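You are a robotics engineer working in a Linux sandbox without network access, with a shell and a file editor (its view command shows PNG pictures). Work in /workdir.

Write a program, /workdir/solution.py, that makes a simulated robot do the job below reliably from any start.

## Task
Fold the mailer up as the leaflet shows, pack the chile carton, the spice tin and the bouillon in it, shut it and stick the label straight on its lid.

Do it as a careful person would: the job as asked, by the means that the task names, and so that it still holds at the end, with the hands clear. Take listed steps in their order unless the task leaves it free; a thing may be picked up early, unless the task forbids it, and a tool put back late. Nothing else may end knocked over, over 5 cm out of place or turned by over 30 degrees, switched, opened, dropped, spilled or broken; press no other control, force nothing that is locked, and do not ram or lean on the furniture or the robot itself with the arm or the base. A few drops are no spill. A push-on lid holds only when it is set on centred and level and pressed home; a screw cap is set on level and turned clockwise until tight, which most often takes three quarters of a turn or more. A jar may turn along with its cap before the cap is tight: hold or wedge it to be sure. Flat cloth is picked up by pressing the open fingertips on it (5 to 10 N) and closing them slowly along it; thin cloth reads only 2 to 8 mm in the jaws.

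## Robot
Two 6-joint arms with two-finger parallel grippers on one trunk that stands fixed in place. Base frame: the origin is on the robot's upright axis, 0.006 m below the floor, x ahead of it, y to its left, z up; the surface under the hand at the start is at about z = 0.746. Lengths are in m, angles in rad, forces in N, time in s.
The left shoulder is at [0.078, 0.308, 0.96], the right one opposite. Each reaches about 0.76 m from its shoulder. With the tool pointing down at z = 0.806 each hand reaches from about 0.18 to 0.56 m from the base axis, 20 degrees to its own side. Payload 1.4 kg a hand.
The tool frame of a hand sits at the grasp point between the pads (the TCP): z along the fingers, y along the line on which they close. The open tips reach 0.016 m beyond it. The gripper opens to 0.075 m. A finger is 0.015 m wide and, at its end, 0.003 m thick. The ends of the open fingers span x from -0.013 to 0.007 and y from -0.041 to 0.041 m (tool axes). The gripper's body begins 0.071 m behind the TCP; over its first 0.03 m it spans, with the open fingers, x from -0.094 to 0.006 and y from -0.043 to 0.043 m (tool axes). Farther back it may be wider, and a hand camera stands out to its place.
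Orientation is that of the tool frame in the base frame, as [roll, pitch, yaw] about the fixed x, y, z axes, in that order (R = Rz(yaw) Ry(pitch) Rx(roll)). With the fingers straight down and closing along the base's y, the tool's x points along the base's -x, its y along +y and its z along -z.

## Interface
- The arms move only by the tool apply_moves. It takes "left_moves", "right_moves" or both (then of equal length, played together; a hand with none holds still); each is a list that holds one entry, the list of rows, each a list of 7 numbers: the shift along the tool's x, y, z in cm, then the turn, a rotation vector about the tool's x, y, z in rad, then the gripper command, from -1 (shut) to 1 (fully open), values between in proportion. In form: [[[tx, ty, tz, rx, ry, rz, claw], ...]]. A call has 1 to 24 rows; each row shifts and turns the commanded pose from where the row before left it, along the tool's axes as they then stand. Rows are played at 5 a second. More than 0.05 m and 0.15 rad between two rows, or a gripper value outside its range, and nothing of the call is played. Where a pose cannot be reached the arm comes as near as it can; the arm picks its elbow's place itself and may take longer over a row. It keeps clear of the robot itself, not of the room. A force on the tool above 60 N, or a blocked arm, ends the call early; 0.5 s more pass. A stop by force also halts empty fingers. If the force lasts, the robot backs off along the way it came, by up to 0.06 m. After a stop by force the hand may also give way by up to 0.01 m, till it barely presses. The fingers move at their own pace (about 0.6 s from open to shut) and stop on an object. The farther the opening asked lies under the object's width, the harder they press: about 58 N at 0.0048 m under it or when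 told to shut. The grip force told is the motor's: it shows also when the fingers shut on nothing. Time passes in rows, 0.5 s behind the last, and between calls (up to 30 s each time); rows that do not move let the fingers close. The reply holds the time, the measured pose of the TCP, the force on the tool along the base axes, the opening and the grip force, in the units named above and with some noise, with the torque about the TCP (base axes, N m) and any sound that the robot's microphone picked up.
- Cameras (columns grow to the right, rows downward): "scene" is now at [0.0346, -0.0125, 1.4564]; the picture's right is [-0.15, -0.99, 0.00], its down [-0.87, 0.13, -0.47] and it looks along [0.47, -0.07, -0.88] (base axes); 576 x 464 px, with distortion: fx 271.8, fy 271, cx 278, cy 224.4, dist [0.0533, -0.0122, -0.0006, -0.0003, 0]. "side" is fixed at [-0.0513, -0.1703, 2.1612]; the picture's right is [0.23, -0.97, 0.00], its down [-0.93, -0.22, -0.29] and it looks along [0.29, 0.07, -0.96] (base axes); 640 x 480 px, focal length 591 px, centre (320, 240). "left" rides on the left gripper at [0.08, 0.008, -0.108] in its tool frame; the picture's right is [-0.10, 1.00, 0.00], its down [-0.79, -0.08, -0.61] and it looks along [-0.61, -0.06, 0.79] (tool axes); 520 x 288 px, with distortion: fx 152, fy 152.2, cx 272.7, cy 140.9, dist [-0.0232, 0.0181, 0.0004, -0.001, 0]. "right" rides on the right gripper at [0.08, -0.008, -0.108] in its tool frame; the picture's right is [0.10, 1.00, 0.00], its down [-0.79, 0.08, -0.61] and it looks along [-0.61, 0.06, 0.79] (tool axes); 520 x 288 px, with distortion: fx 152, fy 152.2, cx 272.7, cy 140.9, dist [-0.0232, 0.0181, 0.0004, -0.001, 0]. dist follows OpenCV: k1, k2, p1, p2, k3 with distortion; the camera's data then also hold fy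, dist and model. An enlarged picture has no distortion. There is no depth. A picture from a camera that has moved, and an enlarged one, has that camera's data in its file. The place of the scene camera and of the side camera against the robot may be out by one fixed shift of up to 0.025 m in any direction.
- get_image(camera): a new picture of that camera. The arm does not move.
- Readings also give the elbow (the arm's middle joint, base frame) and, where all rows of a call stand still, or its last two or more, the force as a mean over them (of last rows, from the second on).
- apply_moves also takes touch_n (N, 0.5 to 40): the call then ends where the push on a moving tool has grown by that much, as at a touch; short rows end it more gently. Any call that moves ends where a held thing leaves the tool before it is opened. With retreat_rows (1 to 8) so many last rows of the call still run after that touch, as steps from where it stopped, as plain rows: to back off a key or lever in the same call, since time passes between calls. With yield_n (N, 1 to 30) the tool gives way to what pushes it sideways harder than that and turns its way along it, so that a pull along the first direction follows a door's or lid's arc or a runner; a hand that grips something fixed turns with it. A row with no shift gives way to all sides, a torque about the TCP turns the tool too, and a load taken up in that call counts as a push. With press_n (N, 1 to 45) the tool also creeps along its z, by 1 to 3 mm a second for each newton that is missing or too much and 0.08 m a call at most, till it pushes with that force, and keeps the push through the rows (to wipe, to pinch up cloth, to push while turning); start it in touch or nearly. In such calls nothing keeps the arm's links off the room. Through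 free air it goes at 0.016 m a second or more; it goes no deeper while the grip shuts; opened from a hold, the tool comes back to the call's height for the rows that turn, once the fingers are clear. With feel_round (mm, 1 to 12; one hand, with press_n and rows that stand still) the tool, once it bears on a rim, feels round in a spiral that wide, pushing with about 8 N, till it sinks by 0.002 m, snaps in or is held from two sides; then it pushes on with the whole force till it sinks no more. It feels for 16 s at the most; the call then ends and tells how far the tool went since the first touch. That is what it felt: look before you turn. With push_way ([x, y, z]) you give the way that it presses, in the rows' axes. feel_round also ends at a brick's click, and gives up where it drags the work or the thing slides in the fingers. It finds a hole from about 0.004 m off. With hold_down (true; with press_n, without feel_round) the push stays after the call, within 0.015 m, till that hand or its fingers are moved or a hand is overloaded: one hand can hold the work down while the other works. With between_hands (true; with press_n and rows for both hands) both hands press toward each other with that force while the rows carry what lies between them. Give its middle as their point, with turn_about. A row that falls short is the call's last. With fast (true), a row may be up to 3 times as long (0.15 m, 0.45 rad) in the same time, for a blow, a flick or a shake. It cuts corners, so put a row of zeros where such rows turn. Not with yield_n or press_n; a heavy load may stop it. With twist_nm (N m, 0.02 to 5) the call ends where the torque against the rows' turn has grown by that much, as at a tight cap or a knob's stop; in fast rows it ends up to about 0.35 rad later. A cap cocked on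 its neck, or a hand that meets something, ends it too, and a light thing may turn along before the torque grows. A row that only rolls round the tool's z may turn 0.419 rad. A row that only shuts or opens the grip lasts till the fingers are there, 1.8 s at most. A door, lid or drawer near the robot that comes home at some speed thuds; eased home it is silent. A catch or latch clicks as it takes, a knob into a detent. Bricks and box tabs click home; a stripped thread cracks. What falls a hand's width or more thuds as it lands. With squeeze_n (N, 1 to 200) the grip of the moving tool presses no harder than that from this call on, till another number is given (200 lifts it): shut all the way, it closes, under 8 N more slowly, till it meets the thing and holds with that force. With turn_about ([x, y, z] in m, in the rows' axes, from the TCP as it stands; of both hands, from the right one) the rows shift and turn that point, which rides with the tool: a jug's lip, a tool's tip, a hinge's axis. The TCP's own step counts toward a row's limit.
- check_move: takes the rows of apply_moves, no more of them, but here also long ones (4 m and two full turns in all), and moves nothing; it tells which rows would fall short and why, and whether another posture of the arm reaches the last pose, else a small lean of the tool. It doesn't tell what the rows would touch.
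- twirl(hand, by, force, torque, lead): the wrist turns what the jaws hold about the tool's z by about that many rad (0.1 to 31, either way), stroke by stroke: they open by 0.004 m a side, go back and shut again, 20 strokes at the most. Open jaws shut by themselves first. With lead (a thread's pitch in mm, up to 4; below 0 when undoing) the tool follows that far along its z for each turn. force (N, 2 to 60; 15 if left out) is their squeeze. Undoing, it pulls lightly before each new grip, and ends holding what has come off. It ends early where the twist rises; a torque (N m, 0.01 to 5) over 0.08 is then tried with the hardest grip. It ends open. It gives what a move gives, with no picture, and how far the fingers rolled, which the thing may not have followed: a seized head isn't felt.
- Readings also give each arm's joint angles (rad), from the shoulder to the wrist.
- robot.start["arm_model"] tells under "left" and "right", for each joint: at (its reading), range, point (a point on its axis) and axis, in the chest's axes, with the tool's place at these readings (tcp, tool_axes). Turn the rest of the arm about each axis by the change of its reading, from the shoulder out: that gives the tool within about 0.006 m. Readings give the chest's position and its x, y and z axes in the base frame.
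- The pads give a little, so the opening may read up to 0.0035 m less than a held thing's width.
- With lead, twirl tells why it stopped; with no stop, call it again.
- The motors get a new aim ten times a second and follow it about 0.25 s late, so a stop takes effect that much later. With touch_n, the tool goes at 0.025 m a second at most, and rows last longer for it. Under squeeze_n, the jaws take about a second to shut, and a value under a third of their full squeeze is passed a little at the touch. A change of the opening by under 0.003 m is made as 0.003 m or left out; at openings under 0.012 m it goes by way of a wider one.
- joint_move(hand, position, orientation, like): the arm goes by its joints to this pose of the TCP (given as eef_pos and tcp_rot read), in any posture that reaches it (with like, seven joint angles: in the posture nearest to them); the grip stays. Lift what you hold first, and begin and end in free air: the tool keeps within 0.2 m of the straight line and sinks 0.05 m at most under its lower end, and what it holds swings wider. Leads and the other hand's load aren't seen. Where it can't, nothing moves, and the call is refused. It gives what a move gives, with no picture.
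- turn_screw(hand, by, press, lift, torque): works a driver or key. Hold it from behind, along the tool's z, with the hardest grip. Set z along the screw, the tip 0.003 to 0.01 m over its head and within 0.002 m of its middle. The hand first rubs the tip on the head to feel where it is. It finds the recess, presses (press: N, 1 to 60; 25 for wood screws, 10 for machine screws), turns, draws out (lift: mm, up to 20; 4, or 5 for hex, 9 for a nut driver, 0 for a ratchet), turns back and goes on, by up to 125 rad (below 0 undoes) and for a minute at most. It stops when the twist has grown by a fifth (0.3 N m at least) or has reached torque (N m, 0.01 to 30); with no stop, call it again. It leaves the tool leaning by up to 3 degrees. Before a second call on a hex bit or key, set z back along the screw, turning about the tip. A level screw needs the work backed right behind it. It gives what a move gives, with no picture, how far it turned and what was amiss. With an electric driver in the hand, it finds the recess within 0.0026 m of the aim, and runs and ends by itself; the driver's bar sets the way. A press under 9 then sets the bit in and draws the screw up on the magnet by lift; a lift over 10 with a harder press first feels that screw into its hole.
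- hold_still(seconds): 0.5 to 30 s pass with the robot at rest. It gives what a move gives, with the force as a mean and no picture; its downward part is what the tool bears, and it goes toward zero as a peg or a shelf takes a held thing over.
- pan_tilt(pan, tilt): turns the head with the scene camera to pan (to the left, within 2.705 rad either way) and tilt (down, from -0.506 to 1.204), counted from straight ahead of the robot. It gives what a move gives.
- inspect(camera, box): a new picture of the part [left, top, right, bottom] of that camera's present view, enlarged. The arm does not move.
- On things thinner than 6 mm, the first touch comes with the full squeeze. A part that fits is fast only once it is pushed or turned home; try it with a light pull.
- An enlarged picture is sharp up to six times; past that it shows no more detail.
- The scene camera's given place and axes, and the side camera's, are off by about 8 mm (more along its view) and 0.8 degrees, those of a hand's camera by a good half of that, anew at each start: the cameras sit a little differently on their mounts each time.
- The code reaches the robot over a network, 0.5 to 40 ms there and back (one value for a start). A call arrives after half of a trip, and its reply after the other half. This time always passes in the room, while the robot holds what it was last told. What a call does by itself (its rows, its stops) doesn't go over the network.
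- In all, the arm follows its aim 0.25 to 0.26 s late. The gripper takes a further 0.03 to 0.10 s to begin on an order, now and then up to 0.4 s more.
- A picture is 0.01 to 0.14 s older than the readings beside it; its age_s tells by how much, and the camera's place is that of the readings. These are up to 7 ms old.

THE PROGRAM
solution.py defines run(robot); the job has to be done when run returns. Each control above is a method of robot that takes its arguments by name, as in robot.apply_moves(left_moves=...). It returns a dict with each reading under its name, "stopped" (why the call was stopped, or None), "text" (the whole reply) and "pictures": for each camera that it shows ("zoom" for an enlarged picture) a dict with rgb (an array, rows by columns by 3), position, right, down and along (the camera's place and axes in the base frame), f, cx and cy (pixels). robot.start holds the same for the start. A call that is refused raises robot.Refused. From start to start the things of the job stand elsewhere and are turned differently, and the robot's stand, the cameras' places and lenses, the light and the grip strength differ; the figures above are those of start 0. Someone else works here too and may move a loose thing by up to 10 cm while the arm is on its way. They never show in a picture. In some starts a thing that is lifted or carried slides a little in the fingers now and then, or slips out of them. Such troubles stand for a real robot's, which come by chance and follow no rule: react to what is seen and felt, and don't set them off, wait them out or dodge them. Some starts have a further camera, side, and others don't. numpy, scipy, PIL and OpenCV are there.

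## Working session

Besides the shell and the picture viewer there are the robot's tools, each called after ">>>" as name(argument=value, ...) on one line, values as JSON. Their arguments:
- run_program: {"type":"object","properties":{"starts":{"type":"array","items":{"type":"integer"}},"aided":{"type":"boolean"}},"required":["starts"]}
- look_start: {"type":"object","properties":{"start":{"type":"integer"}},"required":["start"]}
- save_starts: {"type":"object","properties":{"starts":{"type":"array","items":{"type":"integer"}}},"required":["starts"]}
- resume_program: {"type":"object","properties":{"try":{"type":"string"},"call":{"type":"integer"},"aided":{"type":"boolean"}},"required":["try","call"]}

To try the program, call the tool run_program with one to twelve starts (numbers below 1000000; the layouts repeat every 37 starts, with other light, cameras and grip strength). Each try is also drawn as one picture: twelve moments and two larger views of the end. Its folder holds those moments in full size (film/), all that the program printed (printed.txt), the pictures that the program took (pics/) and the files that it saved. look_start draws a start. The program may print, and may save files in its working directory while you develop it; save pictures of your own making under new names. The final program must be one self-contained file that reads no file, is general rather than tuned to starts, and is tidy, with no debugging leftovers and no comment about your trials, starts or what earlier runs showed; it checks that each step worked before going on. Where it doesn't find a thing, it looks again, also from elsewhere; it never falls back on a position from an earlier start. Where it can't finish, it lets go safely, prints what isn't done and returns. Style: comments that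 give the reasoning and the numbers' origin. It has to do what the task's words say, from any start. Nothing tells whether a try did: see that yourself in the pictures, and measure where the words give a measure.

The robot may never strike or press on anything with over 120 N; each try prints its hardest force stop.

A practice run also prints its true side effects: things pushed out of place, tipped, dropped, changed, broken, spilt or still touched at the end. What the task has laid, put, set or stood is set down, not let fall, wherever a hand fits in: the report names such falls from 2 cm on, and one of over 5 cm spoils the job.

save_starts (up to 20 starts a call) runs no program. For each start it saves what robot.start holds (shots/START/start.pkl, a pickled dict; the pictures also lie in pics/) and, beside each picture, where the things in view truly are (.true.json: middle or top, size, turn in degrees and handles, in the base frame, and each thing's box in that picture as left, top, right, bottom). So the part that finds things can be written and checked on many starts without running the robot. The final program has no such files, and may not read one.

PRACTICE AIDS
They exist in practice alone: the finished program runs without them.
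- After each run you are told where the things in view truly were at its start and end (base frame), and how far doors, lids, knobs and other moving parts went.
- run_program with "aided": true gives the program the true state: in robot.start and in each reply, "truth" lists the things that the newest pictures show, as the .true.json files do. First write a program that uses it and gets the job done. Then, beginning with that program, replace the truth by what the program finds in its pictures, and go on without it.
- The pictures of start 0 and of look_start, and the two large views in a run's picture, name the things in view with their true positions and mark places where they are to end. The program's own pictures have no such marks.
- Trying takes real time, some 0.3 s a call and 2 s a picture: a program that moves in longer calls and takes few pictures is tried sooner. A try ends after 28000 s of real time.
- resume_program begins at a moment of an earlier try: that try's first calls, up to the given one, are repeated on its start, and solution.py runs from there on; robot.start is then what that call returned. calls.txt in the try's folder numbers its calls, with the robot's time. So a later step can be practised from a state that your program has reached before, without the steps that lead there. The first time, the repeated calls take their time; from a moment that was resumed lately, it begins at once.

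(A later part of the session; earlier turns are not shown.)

```bash
cd /workdir && cat src/15_arm.py src/45_move.py
```

```text
# Every hand pose below is that of the middle of the fingers' end, in the tool's axes.
TIP = frame(pos=(1 * MM, 0, 16 * MM))

# A moving joint trails its command by about this much (rad), which is its friction over its stiffness.
FRICTION_LAG = np.array([4, 21, 12, 11, 13, 11]) * MM
STIFFNESS = np.array([80, 80, 80, 10, 10, 10])       # N m a rad, from the force readings when pressing on the table

# Expected size of each error of an arm: a shift and a turn of each of its six links (a joint's zero is the
# turn about its axis), joint zeros, play, sag per N m of gravity, and the shift and turn of the camera's mount.
ERROR_SIZES = np.concatenate([np.tile([0.0015] * 3 + [0.008] * 3, 6), [0.015, 0.015, 0.02, 0.04, 0.04, 0.04],
                              [0.003] * 6, [1e-6, 0.0015, 0.0015, 0.008, 0.008, 1e-6], [0.004] * 3 + [0.008] * 3])
MOUNT_ERROR = slice(54, 60)


class Arm:
    """What is known of one arm: its errors, its last reading and the command it holds."""

    def __init__(self, side, start):
        self.side = side
        self.sign = 1 if side == "right" else -1        # its side along the mailer's x
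        self.chain = Chain(start["arm_model"][side], np.array(start["chest position"]))
        self.set_errors(np.zeros(len(ERROR_SIZES)))
        self.lag = FRICTION_LAG.copy()
        self.way = np.zeros(6)      # which way each joint was last driven, -1 to 1
        self.trim = np.zeros(6)     # what the readings asked to be added to the command
        self.push = np.zeros(3)     # the force (N) that the fingertips are to exert
        self.claw = 1.0
        self.holding = False
        self.mount = None           # its camera's told pose in the hand's frame
        self.read(start)
        self.adopt()

    def read(self, reply):
        rot = Rotation.from_euler("xyz", reply[self.side + "_tcp_rot"]).as_matrix()
        self.told = frame(rot, reply[self.side + "_eef_pos"])
        self.q = self.chain.solve(self.told)[0]
        self.width = reply[self.side + "_grip_width"]
        self.force = np.array(reply.get(self.side + "_mean force", reply[self.side + "_force"]))

    def adopt(self):
        """Take the measured pose as the commanded one, as the robot does after a stop."""
        self.command, self.aim, self.goal = self.told, self.q, self.pose
        self.way, self.trim, self.push = np.zeros(6), np.zeros(6), np.zeros(3)

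    def set_errors(self, errors):
        self.errors = errors
        self.offsets = errors[36:42] + np.sum(errors[:36].reshape(6, 6)[:, 3:] * self.chain.axes, axis=1)
        self.bends = [frame(pos=point) @ small_pose(v) @ frame(pos=-point)
                      for point, v in zip(self.chain.points, errors[:36].reshape(6, 6))]

    def weight_torques(self, q):
        """Gravity's torque at each joint, from rough link masses (kg); the calibration scales it."""
        tool, points, axes = self.chain.links(q)
        places = np.array([points[0], (points[1] + points[2]) / 2, (points[2] + points[3]) / 2, points[4],
                           carry(tool, self.chain.wrist), carry(tool, [-0.04, 0, -0.08])])
        masses = np.triu(np.tile([0, 1.4, 1.0, 0.45, 0.35, 0.7], (6, 1)))
        levers = masses @ places - masses.sum(1)[:, None] * points
        return 9.81 * (axes[:, 1] * levers[:, 0] - axes[:, 0] * levers[:, 1])

    def true_pose(self, q, way=0, torques=None):
        """Where the fingertips truly are at these joint readings."""
        zeros, play, sag = self.errors[36:54].reshape(3, 6)
        angles = q + zeros + play * way + sag * (self.weight_torques(q) if torques is None else torques)
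        pose = np.eye(4)
        for bend, point, axis, angle in zip(self.bends, self.chain.points, self.chain.axes, angles - self.chain.zero):
            rot = turn(axis, angle)
            pose = pose @ bend @ frame(rot, point - rot @ point)
        return pose @ self.chain.tool @ TIP

    @property
    def pose(self):
        return self.true_pose(self.q, self.way)

    def angles_for(self, pose, way=0):
        """The joint readings at which the fingertips are truly at this pose, and their margin to the limits."""
        nominal = pose @ inverse(TIP)
        for _ in range(3):
            q = self.chain.solve(nominal)[0]
            nominal = pose @ inverse(self.true_pose(q, way)) @ self.chain.pose(q)
        return self.chain.solve(nominal)

    def roughly(self, pose):
        """As angles_for, but quicker and to a degree or so: for planning."""
        q, margin = self.chain.solve(pose @ inverse(TIP))
        return q - self.offsets, margin

    def lead_for(self, q, push):
        """How far each joint's command has to lead for the fingertips to exert a force."""
        tool, points, axes = self.chain.links(q)
        return np.cross(axes, (tool @ TIP)[:3, 3] - points) @ push / STIFFNESS

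    def row_to(self, q):
        """The row that brings the joints to q: each is led by its friction lag the way it is going."""
        self.way = np.clip(self.way + (q - self.aim) / 0.002, -1, 1)
        self.aim = q
        lead = self.lag * self.way + self.trim + self.lead_for(q, self.push)
        pose = self.chain.pose(np.clip(q + lead, *(self.chain.limits + (0.02, -0.02)).T))
        step, self.command = inverse(self.command) @ pose, pose
        spin = Rotation.from_matrix(step[:3, :3]).as_rotvec()
        return [*map(float, 100 * step[:3, 3]), *map(float, spin), float(self.claw)]


def halves(row):
    """Two rows that together make this one."""
    shift, spin = np.array(row[:3]) / 2, np.array(row[3:6]) / 2
    later = Rotation.from_rotvec(-spin).apply(shift)
    return [[*map(float, part), *map(float, spin), row[6]] for part in (shift, later)]


def pointing(along, edge):
    """Tool axes with the fingers pointing along one direction and their straight edge (camera side) toward another."""
    z = unit(along)
    x = unit(edge - z * (z @ edge))
    return np.column_stack([x, np.cross(z, x), z])


def leaning(arm, out, back=0, spin=0):
    """Tool axes (in the mailer's) of a hand that leans to its own side and back toward the robot, in degrees.
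    Its camera is on the robot's side; a spin of 90 brings that to the hand's own side."""
    return (turn(EY, arm.sign * out * DEG) @ turn(EX, back * DEG) @ turn(EZ, arm.sign * spin * DEG)
            @ pointing(-EZ, -EY))


def claw_for(opening):
    return float(np.clip(opening / 0.0375 - 1, -1, 1))


class Step:
    """A pose for the fingertips, the force (N) and the opening (m) they are to have there, and the fewest rows to it."""

    def __init__(self, pose, push=None, opening=None, rows=1, folds=None):
        self.pose, self.push, self.opening, self.rows, self.folds = pose, push, opening, rows, folds

    def held(self, seconds):
        return [self, Step(self.pose, self.push, rows=round(5 * seconds), folds=self.folds)]


class Hands:
    """Moves both arms along paths of true fingertip poses."""

    def __init__(self, robot):
        self.robot = robot
        self.arms = {side: Arm(side, robot.start) for side in SIDES}
        self.left, self.right = self.arms["left"], self.arms["right"]
        self.clicks = 0

    def play(self, rows, **options):
        try:
            reply = self.robot.apply_moves(**{arm.side + "_moves": [r] for arm, r in rows.items()}, **options)
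        except self.robot.Refused as refusal:
            reply = self.robot.hold_still(seconds=0.5) | {"stopped": str(refusal)}
        self.clicks += reply["text"].count("click")
        for arm in self.arms.values():
            arm.read(reply)
        short = [arm for arm in rows if arm.side + " hand out of reach" in reply["text"]]
        for arm in self.arms.values() if reply["stopped"] else short:
            self.restate(arm)
        return reply["stopped"] or ("out of reach" if short else None)

    def restate(self, arm):
        """After a stop or a row that fell short the robot's commanded pose is unknown: give it outright."""
        angles = Rotation.from_matrix(arm.told[:3, :3]).as_euler("xyz")
        arm.adopt()
        try:
            arm.read(self.robot.joint_move(hand=arm.side, position=arm.told[:3, 3].tolist(), orientation=angles.tolist()))
        except self.robot.Refused:
            pass

    def move(self, paths, pace=0.025, by_joints=False, rest=2, **options):
        """Take each arm through its steps (equally many for each), at up to `pace` m a row; tell why it stopped."""
        paths = {arm: [s if isinstance(s, Step) else Step(s) for s in (path if isinstance(path, list) else [path])]
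                 for arm, path in paths.items()}
        rows = {arm: [] for arm in paths}
        for steps in zip(*paths.values()):
            legs = [(arm, step, arm.angles_for(step.pose, arm.way)[0]) for arm, step in zip(paths, steps)]
            count = 1
            for arm, step, angles in legs:
                # A row may turn 0.15 rad; 0.1 leaves room for the friction leads changing sides.
                gap = inverse(arm.goal) @ step.pose
                spin = max(np.linalg.norm(rotvec(gap[:3, :3])), *np.abs(angles - arm.aim))
                count = max(count, step.rows, np.linalg.norm(gap[:3, 3]) / pace, spin / 0.1)
            count = int(np.ceil(count))
            for arm, step, angles in legs:
                aim, push, claw = arm.aim, arm.push, arm.claw
                if np.allclose(step.pose, arm.goal):
                    angles = aim
                for t in np.arange(1, count + 1) / count:
                    if step.push is not None:
                        arm.push = push + t * (step.push - push)
                    if step.opening is not None:
                        arm.claw = claw + t * (claw_for(step.opening) - claw)
                    if by_joints or angles is aim:
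                        rows[arm].append(arm.row_to(aim + t * (angles - aim)))
                    else:
                        rows[arm].append(arm.row_to(arm.angles_for(blend(arm.goal, step.pose, t), arm.way)[0]))
                arm.goal = step.pose
        for arm in rows:
            rows[arm] += [[0.0] * 6 + [float(arm.claw)]] * rest
        holds = {arm: Step(arm.goal, arm.push, rows=3) for arm in self.arms.values() if arm not in rows and arm.push.any()}
        stopped = self.play_all(rows, **options)
        if stopped and holds:       # a stop also lets off the hand that stood still
            self.move(holds)
        return stopped

    def play_all(self, rows, **options):
        """Play any number of rows, halving those that are too long for one."""
        steps, todo = [], list(zip(*rows.values()))
        while todo:
            step = todo.pop(0)
            if all(np.linalg.norm(row[:3]) < 4.9 and np.linalg.norm(row[3:6]) < 0.148 for row in step):
                steps.append(step)
            else:
                todo[:0] = zip(*map(halves, step))
        for first in range(0, len(steps), 24):
            stopped = self.play(dict(zip(rows, map(list, zip(*steps[first:first + 24])))), **options)
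            if stopped:
                return stopped
        return None

    def settle(self, *arms, within=0.8 * MM, tries=3):
        """In free air: correct the command by the readings until the fingertips are where they should be."""
        for _ in range(tries):
            off = [arm for arm in arms if np.linalg.norm(arm.pose[:3, 3] - arm.goal[:3, 3]) > within]
            if not off:
                return
            for arm in off:
                error = arm.aim - arm.q
                moves = np.abs(error) > 0.0012
                onward = moves & (error * arm.way > 0)
                arm.trim = np.clip(np.where(onward, arm.trim + error, np.where(moves, 0, arm.trim)), -0.03, 0.03)
                arm.way = np.where(moves & ~onward, np.sign(error), arm.way)
            self.play_all({arm: [arm.row_to(arm.aim), arm.row_to(arm.aim)] for arm in off})


# ------------------------------------------------------------ planned moves

NO_PUSH = np.zeros(3)


class Manoeuvre:
    """Steps for one arm that depend on some settings, each (preferred, least, most), which planning may vary."""

    def __init__(self, arm, make, touch={}, **free):
        self.arm, self.make, self.touch, self.free = arm, make, touch, free
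        self.settings = None

    def steps(self):
        return self.make(**self.settings)


class Mover:
    """Plans and plays moves that keep clear of the room and of the other arm."""

    def __init__(self, hands, room):
        self.hands, self.room, self.mailer = hands, room, room.mailer
        self.left, self.right = hands.left, hands.right
        self.steadying = None       # the arm that last held the mailer for the other

    def other(self, arm):
        return self.left if arm is self.right else self.right

    def balls_of(self, arm, steps=None):
        """The balls that cover an arm along some steps, or else as it stands and as it is commanded."""
        postures = [arm.roughly(step.pose)[0] for step in steps or ()] or [arm.aim, arm.aim + arm.lead_for(arm.aim, arm.push)]
        return [np.concatenate(part) for part in zip(*(arm_balls(arm, q) for q in postures))]

    def strains(self, arm, steps, touch={}, beside=None):
        """The worst strains along some steps. `beside` are steps that the other arm takes meanwhile or later."""
        other, opening, worst = self.other(arm), (arm.claw + 1) * 0.0375, {}
        others = self.balls_of(other, beside)
        swept = [flap for step in beside or () if step.folds for flap in raised_flaps(self.mailer, step.folds)]
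        for step in steps:
            opening = opening if step.opening is None else step.opening
            q, margin = arm.roughly(step.pose)
            flaps = raised_flaps(self.mailer, step.folds) + (swept if step is steps[-1] else [])
            strains = self.room.strains(arm, step.pose, q, opening, flaps, others, touch)
            if step.push is not None and np.linalg.norm(step.push) > 5:
                # The robot checks its commanded posture, which under a firm push is well off the true one.
                strains |= self.room.body_strains(*arm_balls(arm, q + arm.lead_for(q, step.push)), others, "pushing ")
            for name, strain in (strains | {"reach": 150 * max(0.12 - margin, 0)}).items():
                worst[name] = max(worst.get(name, 0), strain)
        return worst

    def plan(self, manoeuvre, beside=None):
        """Choose a manoeuvre's settings; gives the strain that is left."""
        def cost(settings):
            return sum(self.strains(manoeuvre.arm, manoeuvre.make(**settings), manoeuvre.touch, beside).values())

        manoeuvre.settings = search(cost, manoeuvre.free, manoeuvre.settings)
        return cost(manoeuvre.settings)

    def easiest(self, manoeuvres):
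        return min(((self.plan(manoeuvre), manoeuvre) for manoeuvre in manoeuvres), key=lambda planned: planned[0])

    def steps_for(self, manoeuvre, beside=None):
        self.plan(manoeuvre, beside)
        return manoeuvre.steps()

    def rest_pose(self, arm):
        return frame(pointing(-EZ, -EX), (0.3, -arm.sign * 0.36, self.room.table + 0.2))

    def way_strain(self, arm, poses, opening):
        """The worst strain on the way through some poses, going by the joints."""
        flaps, others = raised_flaps(self.mailer), self.balls_of(self.other(arm))
        solved = [arm.roughly(pose) for pose in poses]
        worst, angles = 300 * max(0.05 - min(margin for _, margin in solved), 0), [arm.aim] + [q for q, _ in solved]
        for a, b in zip(angles, angles[1:]):
            for q in np.linspace(a, b, int(np.abs(b - a).max() / 0.08) + 3)[1:-1]:
                worst = max(worst, sum(self.room.strains(arm, arm.chain.pose(q + arm.offsets) @ TIP, q, opening, flaps, others).values()))
        return worst

    def travel(self, arm, pose, opening=None, rest=0):
        """Go through free air to a pose, by the first way that is clear or else by the clearest."""
        here, home, random = arm.goal, self.rest_pose(arm), np.random.default_rng(0)
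        width = max((arm.claw + 1) * 0.0375, opening or 0)

        def aside(at, back=0.09, shift=(0, 0, 0)):
            return shifted(at @ frame(pos=-back * EZ), shift)

        def anywhere(at):
            return aside(at, random.uniform(0, 0.12), random.uniform((-0.08, -0.08, 0), (0.03, 0.08, 0.12)))

        ways = [[], [aside(pose)], [aside(here)], [aside(here), aside(pose)], [aside(here), home, aside(pose)]]
        ways += [[anywhere(here), *[home][:count % 2], anywhere(pose)] for count in range(24)]
        least, best = np.inf, None
        for way in (way for way in ways if all(arm.roughly(via)[1] > 0 for via in way)):
            strain = self.way_strain(arm, way + [pose], width) + 0.3 * len(way)
            if strain < least:
                least, best = strain, way
            if least < 2:
                break
        self.travelled = least
        self.move(arm, [Step(p, opening=opening) for p in best + [pose]], pace=0.04, by_joints=True, rest=rest)

    def reach(self, arm, step):
        self.travel(arm, step.pose, step.opening, rest=1)
        if np.linalg.norm(arm.pose[:3, 3] - arm.goal[:3, 3]) > 0.015:
            raise Trouble(f"something is in the {arm.side} hand's way")

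    def parked(self, arm):
        return np.allclose(arm.goal, self.rest_pose(arm), atol=0.03)

    def park(self, *arms):
        for arm in arms:
            if not self.parked(arm):
                self.travel(arm, self.rest_pose(arm))

    def withdraw(self, *arms):
        """Let off any push, let go, lift the fingers and park; a hand that holds the mailer down goes last."""
        for arm in sorted(arms, key=lambda arm: arm is self.steadying):
            if not self.parked(arm):
                opened = [Step(arm.goal, opening=arm.width + 0.028, rows=4)] * arm.holding
                lifted = Step(shifted(arm.goal, (0.085 if arm.holding else 0.03) * EZ), rows=2)
                self.hands.move({arm: [Step(arm.goal, NO_PUSH, rows=3), *opened, lifted]}, rest=0)
                self.park(arm)
            arm.holding = False

    def move_both(self, paths, **options):
        if min(arm.roughly(step.pose)[1] for arm, steps in paths.items() for step in steps) < -0.08:
            raise Trouble("that is out of reach")
        stopped = self.hands.move(paths, **options)
        if stopped:
            self.room.caution += 5 * MM * ("meet" in stopped or "reach" in stopped)
            raise Trouble(stopped)

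    def move(self, arm, steps, **options):
        self.move_both({arm: steps}, **options)

    def perform(self, manoeuvre):
        first, *steps = self.steps_for(manoeuvre)
        self.reach(manoeuvre.arm, first)
        self.move(manoeuvre.arm, steps, rest=0)
        self.park(manoeuvre.arm)

    def grip(self, arm, force):
        arm.claw, arm.holding = -1.0, True
        self.move(arm, [Step(arm.goal, rows=5)], squeeze_n=force)

    def wait(self, seconds):
        self.hands.robot.hold_still(seconds=seconds)
```

```bash
cd /workdir && sed -n 1,214p src/50_fold.py
```

```text
# ------------------------------------------------------- folding up the tray

# A crease springs back to about 0.58 of the angle at which it was held for some seconds. So each is folded to
# about 150 degrees to rest at 90. The steps below give mm and degrees in the mailer's frame, and forces in N.

class Fold(Manoeuvre):
    """A manoeuvre that is to leave some creases at these angles; the first of them at no less than `least`."""

    def __init__(self, arm, make, touch, leaves, least, play=Job.move, **free):
        super().__init__(arm, make, touch, **free)
        self.leaves, self.least, self.play, self.crease = leaves, least, play, next(iter(leaves))
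        self.tries = 0


def swaying(**leans):
    """Settings for a hand's lean at the start of a manoeuvre and at its end."""
    return leans | {"last_" + name: value for name, value in leans.items()}


def swayed(arm, leans, share):
    share = np.clip(share, 0, 1)
    return leaning(arm, *((1 - share) * leans[name] + share * leans["last_" + name] for name in ("out", "back", "spin")))


def moved(steps, shift):
    return [Step(shifted(step.pose, shift), step.push, step.opening, step.rows) for step in steps]


def pressing(x, y, force):
    """A way to hold the mailer: pressed on the table, where that is clear of the other hand's steps."""
    def hold(job, arm, beside):
        def make(x, y, out, back, spin):
            above, near, on = (job.mailer.hand((x, y, z), leaning(arm, out, back, spin)) for z in (30, 10, 3))
            return [Step(above, opening=0), Step(near, rows=2), Step(on, rows=3), Step(on, counter - force * EZ)]

        # The table's friction alone takes only about 9 N, so the hold also pulls against half of the other hand's push.
        pushes = np.array([NO_PUSH] + [step.push for step in beside if step.push is not None])
        counter = (pushes.max(0) + pushes.min(0)) * (-0.5, -0.5, 0)
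        *steps, last = job.steps_for(Manoeuvre(arm, make, x=x, y=y, out=(30, 0, 55), back=(15, -15, 45), spin=(0, -90, 130)), beside)
        job.reach(arm, steps[0])
        job.move(arm, steps[1:], rest=0)
        if arm.pose[2, 3] > arm.goal[2, 3] + 0.012:
            raise Trouble("something is in the holding hand's way")
        # The robot calls a press that needs too great a lead "blocked" and lets off: then press less.
        for less in (0, 5, 10):
            if not job.hands.move({arm: Step(last.pose, last.push + less * EZ, rows=4)}):
                break

    return hold


def fold_in_turn(job, hold, *folds):
    """Make some folds with one hand while the other holds the mailer."""
    mailer, arm = job.mailer, folds[0].arm

    def left_to_do():
        return [fold for fold in folds if mailer.angles[fold.crease] < fold.least]

    def attempt():
        making_room(job)
        todo, before, steps = left_to_do(), dict(mailer.angles), []
        for fold in todo:
            steps += job.steps_for(fold)
            mailer.angles |= fold.leaves
        mailer.angles = before
        job.steadying = job.other(arm)
        hold(job, job.steadying, steps)
        job.look_if_still()
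        for fold in todo:
            first, *steps = job.steps_for(fold)
            job.reach(arm, first)
            fold.tries += 1
            fold.play(job, arm, steps)
            mailer.angles |= fold.leaves
            job.park(arm)
            if fold is not todo[-1]:
                job.look(fold.leaves)
            if fold in left_to_do():
                break

    insist(job, "fold the " + " and the ".join(fold.crease for fold in folds), lambda: not left_to_do(), attempt,
           [name for fold in folds for name in fold.leaves], tries=3 + len(folds))


def prising(edge, force, lift, load):
    """The tip is blunt and cannot wedge under flat card. So it lifts the edge by friction and eases it down:
    the crease's own friction then keeps the edge a good mm off the table, which is enough for the tip."""
    return [edge.step(-6, 30), edge.step(-4, 8), edge.step(-3, -2, (0, -2)), edge.step(0, -2, (force, -1)),
            edge.step(0, 0, (force, 0.5), rows=2), edge.step(lift ** 2 / 200, lift, (force, load), rows=6),
            edge.step(0, 0.4 * lift, (force / 2, 0.5), rows=5), edge.step(-1, 0.35 * lift, rows=4),
            edge.step(-5, 0.3 * lift, rows=2), edge.step(-3, -2, (0, -2)), edge.step(0, -2, (0.75 * force, -1))]


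def prise_and_fold(job, arm, steps):
    """Play the prising steps but the first, and those that follow, all shifted to where the table and the edge were felt."""
    job.move(arm, steps[:3])
    # Going on from where the tip has stuck leaves no force along the edge, which would make it slide off.
    stuck = arm.pose[:3, 3] - arm.goal[:3, 3] - 1.8 * MM * EZ
    job.move(arm, moved(steps[3:5], stuck))
    inward = unit(steps[2].push * (1, 1, 0))
    felt = np.clip(stuck[2], -2 * MM, 1.5 * MM) * EZ + np.clip(stuck @ inward - 2 * MM, -4 * MM, 0) * inward
    job.move(arm, moved(steps[5:6], (stuck + felt) / 2) + moved(steps[6:10], felt), rest=0)
    job.move(arm, moved(steps[10:13], felt), rest=0)
    job.move(arm, moved(steps[13:], felt))


def front_wall_lift(job):
    def make(x, ramp, lean):
        edge = Edge(job.mailer, (x, -129.4), EY, EX)

        def behind(angle, radius, force=5.8):
            run, rise = polar(radius, angle)
            return edge.step(63 - run, rise, polar(force, np.interp(angle, (0, 25, 60, 150), (0, 32, 25, -60))),
                             np.interp(angle, (60, 100), (ramp, 10)), np.interp(angle, (25, 100), (0, lean)),
                             folds={"front wall": angle})

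        # A first bend of 25 degrees leaves the edge 5 mm up, for a better purchase. Past 145 the ears would buckle.
        now = job.mailer.angles["front wall"]
        if now < 25:
            steps = prising(edge, 8.5, 9, 1.5) + [behind(0, 62), behind(10, 61), behind(25, 60), behind(12, 62, 3), behind(3, 64, 0)]
        else:
            steps = moved([behind(now - 20, 75, 0)], 0.02 * EZ)
        steps += [behind(angle, np.interp(angle, (0, 60), (60, 50))) for angle in (0, 10, 25, 40, 55, 70, 90, 110, 128) if angle > now - 25]
        fold.play = prise_and_fold if now < 25 else Job.move
        return steps + behind(144, 50).held(15) + [behind(115, 50, 3), behind(90, 50, 0), behind(57, 50, 0)]

    fold = Fold(job.right, make, {"front wall": 40}, {"front wall": 83, "left front ear": -5, "right front ear": -5}, 76,
                x=(50, 20, 85), ramp=(22, 12, 24), lean=(25, 0, 35))
    return fold


def by_front_wall(job, arm, beside):
    """A way to hold the mailer once its front wall is up; this also sets that wall upright."""
    def make(x, lean):
        above, on = (on_front_wall(job.mailer, arm, x, lean, radius) for radius in (85, 36))
        return [Step(above, opening=0.03), Step(on), Step(on_front_wall(job.mailer, arm, x, lean, 36, 90), -15 * EZ, 0.003)]

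    above, on, down = job.steps_for(Manoeuvre(arm, make, {"front wall": 50, "lid": 0}, x=(25, 0, 65), lean=(20, 0, 38)), beside)
    job.reach(arm, above)
    job.move(arm, [on], rest=0)
    job.grip(arm, 35)
    job.move(arm, [Step(shifted(down.pose, (arm.pose - on.pose)[:3, 3]), down.push, rows=3)])
    job.mailer.angles["front wall"] = 90


def blank_tipping(job, place):
    """Lift the blank's left side by its front wall, draw it to a place and set it down."""
    mailer, place = job.mailer, place @ on_table(0, 0, 4 * DEG)       # it slews back that far as it lands on the left fingers

    def make(x, lean):
        def at(pose, **more):
            return on_front_wall(Mailer(pose, mailer.angles), job.right, x, lean, **more)

        hinge = frame(pos=(0.2, 0, 0))
        tipped = hinge @ frame(turn(EY, 11 * DEG)) @ inverse(hinge)
        return [Step(at(mailer.pose, radius=85), opening=0.04), Step(at(mailer.pose), rows=3),
                Step(at(mailer.pose @ tipped), opening=0, rows=5), Step(at(place @ tipped)),
                Step(at(place), rows=5), Step(at(place, angle=108), -4 * EZ), Step(at(place), NO_PUSH, rows=5),
                Step(at(place), opening=0.04, rows=3), Step(at(place, radius=85))]

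    return Manoeuvre(job.right, make, {"front wall": 40}, x=(30, 25, 60), lean=(15, 0, 35))


def under_lid(mailer, back, ahead, down=0.4, load=1.0, out=0):
    """The left fingers under the lid, with the back wall at some angle. The wing's crease is weak, so they level
    out and slide on from the wing as soon as the lid is high enough."""
    folds = {"back wall": back, "lid": load * np.interp(back, (0, 31, 70, 125), (0, 10, 10, 4)), "left lid wing": 25 * load * (back < 60)}
    lid = mailer.folded(folds)["lid"]
    x, depth = np.interp(back, (0, 12, 25, 50), (-118, -108, -80, -70)), np.interp(back, (12, 50), (10, 5))
    y = np.interp(back, (70, 125), (205, 135))      # at last by its crease, or it would bend down on the front wall
    at = carry(lid, np.array([x, y, -depth]) * MM) / MM
    at[2] = max(at[2], 7)
    push = mailer.way(350 / (y - 66.5) * load * min(1, back / 31) * lid[:3, 2])
    rot = pointing((*polar(1, ahead), -np.interp(back, (0, 12, 25, 40, 80, 125), (0.57, 0.3, 0.05, 0, 0.1, down))), -EY)
    return Step(mailer.hand(at - (*polar(out, ahead), 0), rot), push, 0, folds=folds)


def lid_lift(job):
    def make(ahead):
        near = under_lid(job.mailer, 0, ahead, load=0, out=45)
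        return (moved([near], 0.03 * EZ) + [near] + [under_lid(job.mailer, back, ahead, load=load) for back, load in (
            (0, 1), (12, 1), (25, 1), (40, 1), (55, 1), (70, 1), (55, 0.5), (38, 0))] + [under_lid(job.mailer, 28, ahead, load=0, out=100)])

    return Manoeuvre(job.left, make, {"left lid wing": 120, "lid": 40}, ahead=(10, 0, 35))


def start_back_wall(job):
    """The back wall has no free edge, so it is raised by the lid's left wing. To let the left fingers under that,
    the right hand tips the blank up, and meanwhile draws it to where the rest is done."""
    making_room(job)
    tipping = job.steps_for(blank_tipping(job, job.work_place))
    job.reach(job.right, tipping[0])
    job.look_if_still()
    job.move(job.right, tipping[1:2])
    job.grip(job.right, 30)
    job.move(job.right, tipping[2:4])
    job.mailer.pose, job.steadying = job.work_place, job.right
    lift = lid_lift(job)
    steps = job.steps_for(lift)
    job.reach(job.left, steps[0])
    job.move(job.left, steps[1:3])
    job.move(job.right, tipping[4:])
    job.right.holding = False
    pressing((0, -40, 50), (0, -25, 25), 20)(job, job.right, steps[3:])
    job.look()
    job.move(job.left, job.steps_for(lift)[3:])
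    job.mailer.angles["back wall"] = 33


def back_wall_push(job):
    def make(ahead, last_ahead, down):
        def at(back, **more):
            return under_lid(job.mailer, back, np.interp(back, (50, 110), (ahead, last_ahead)), down, **more)
```

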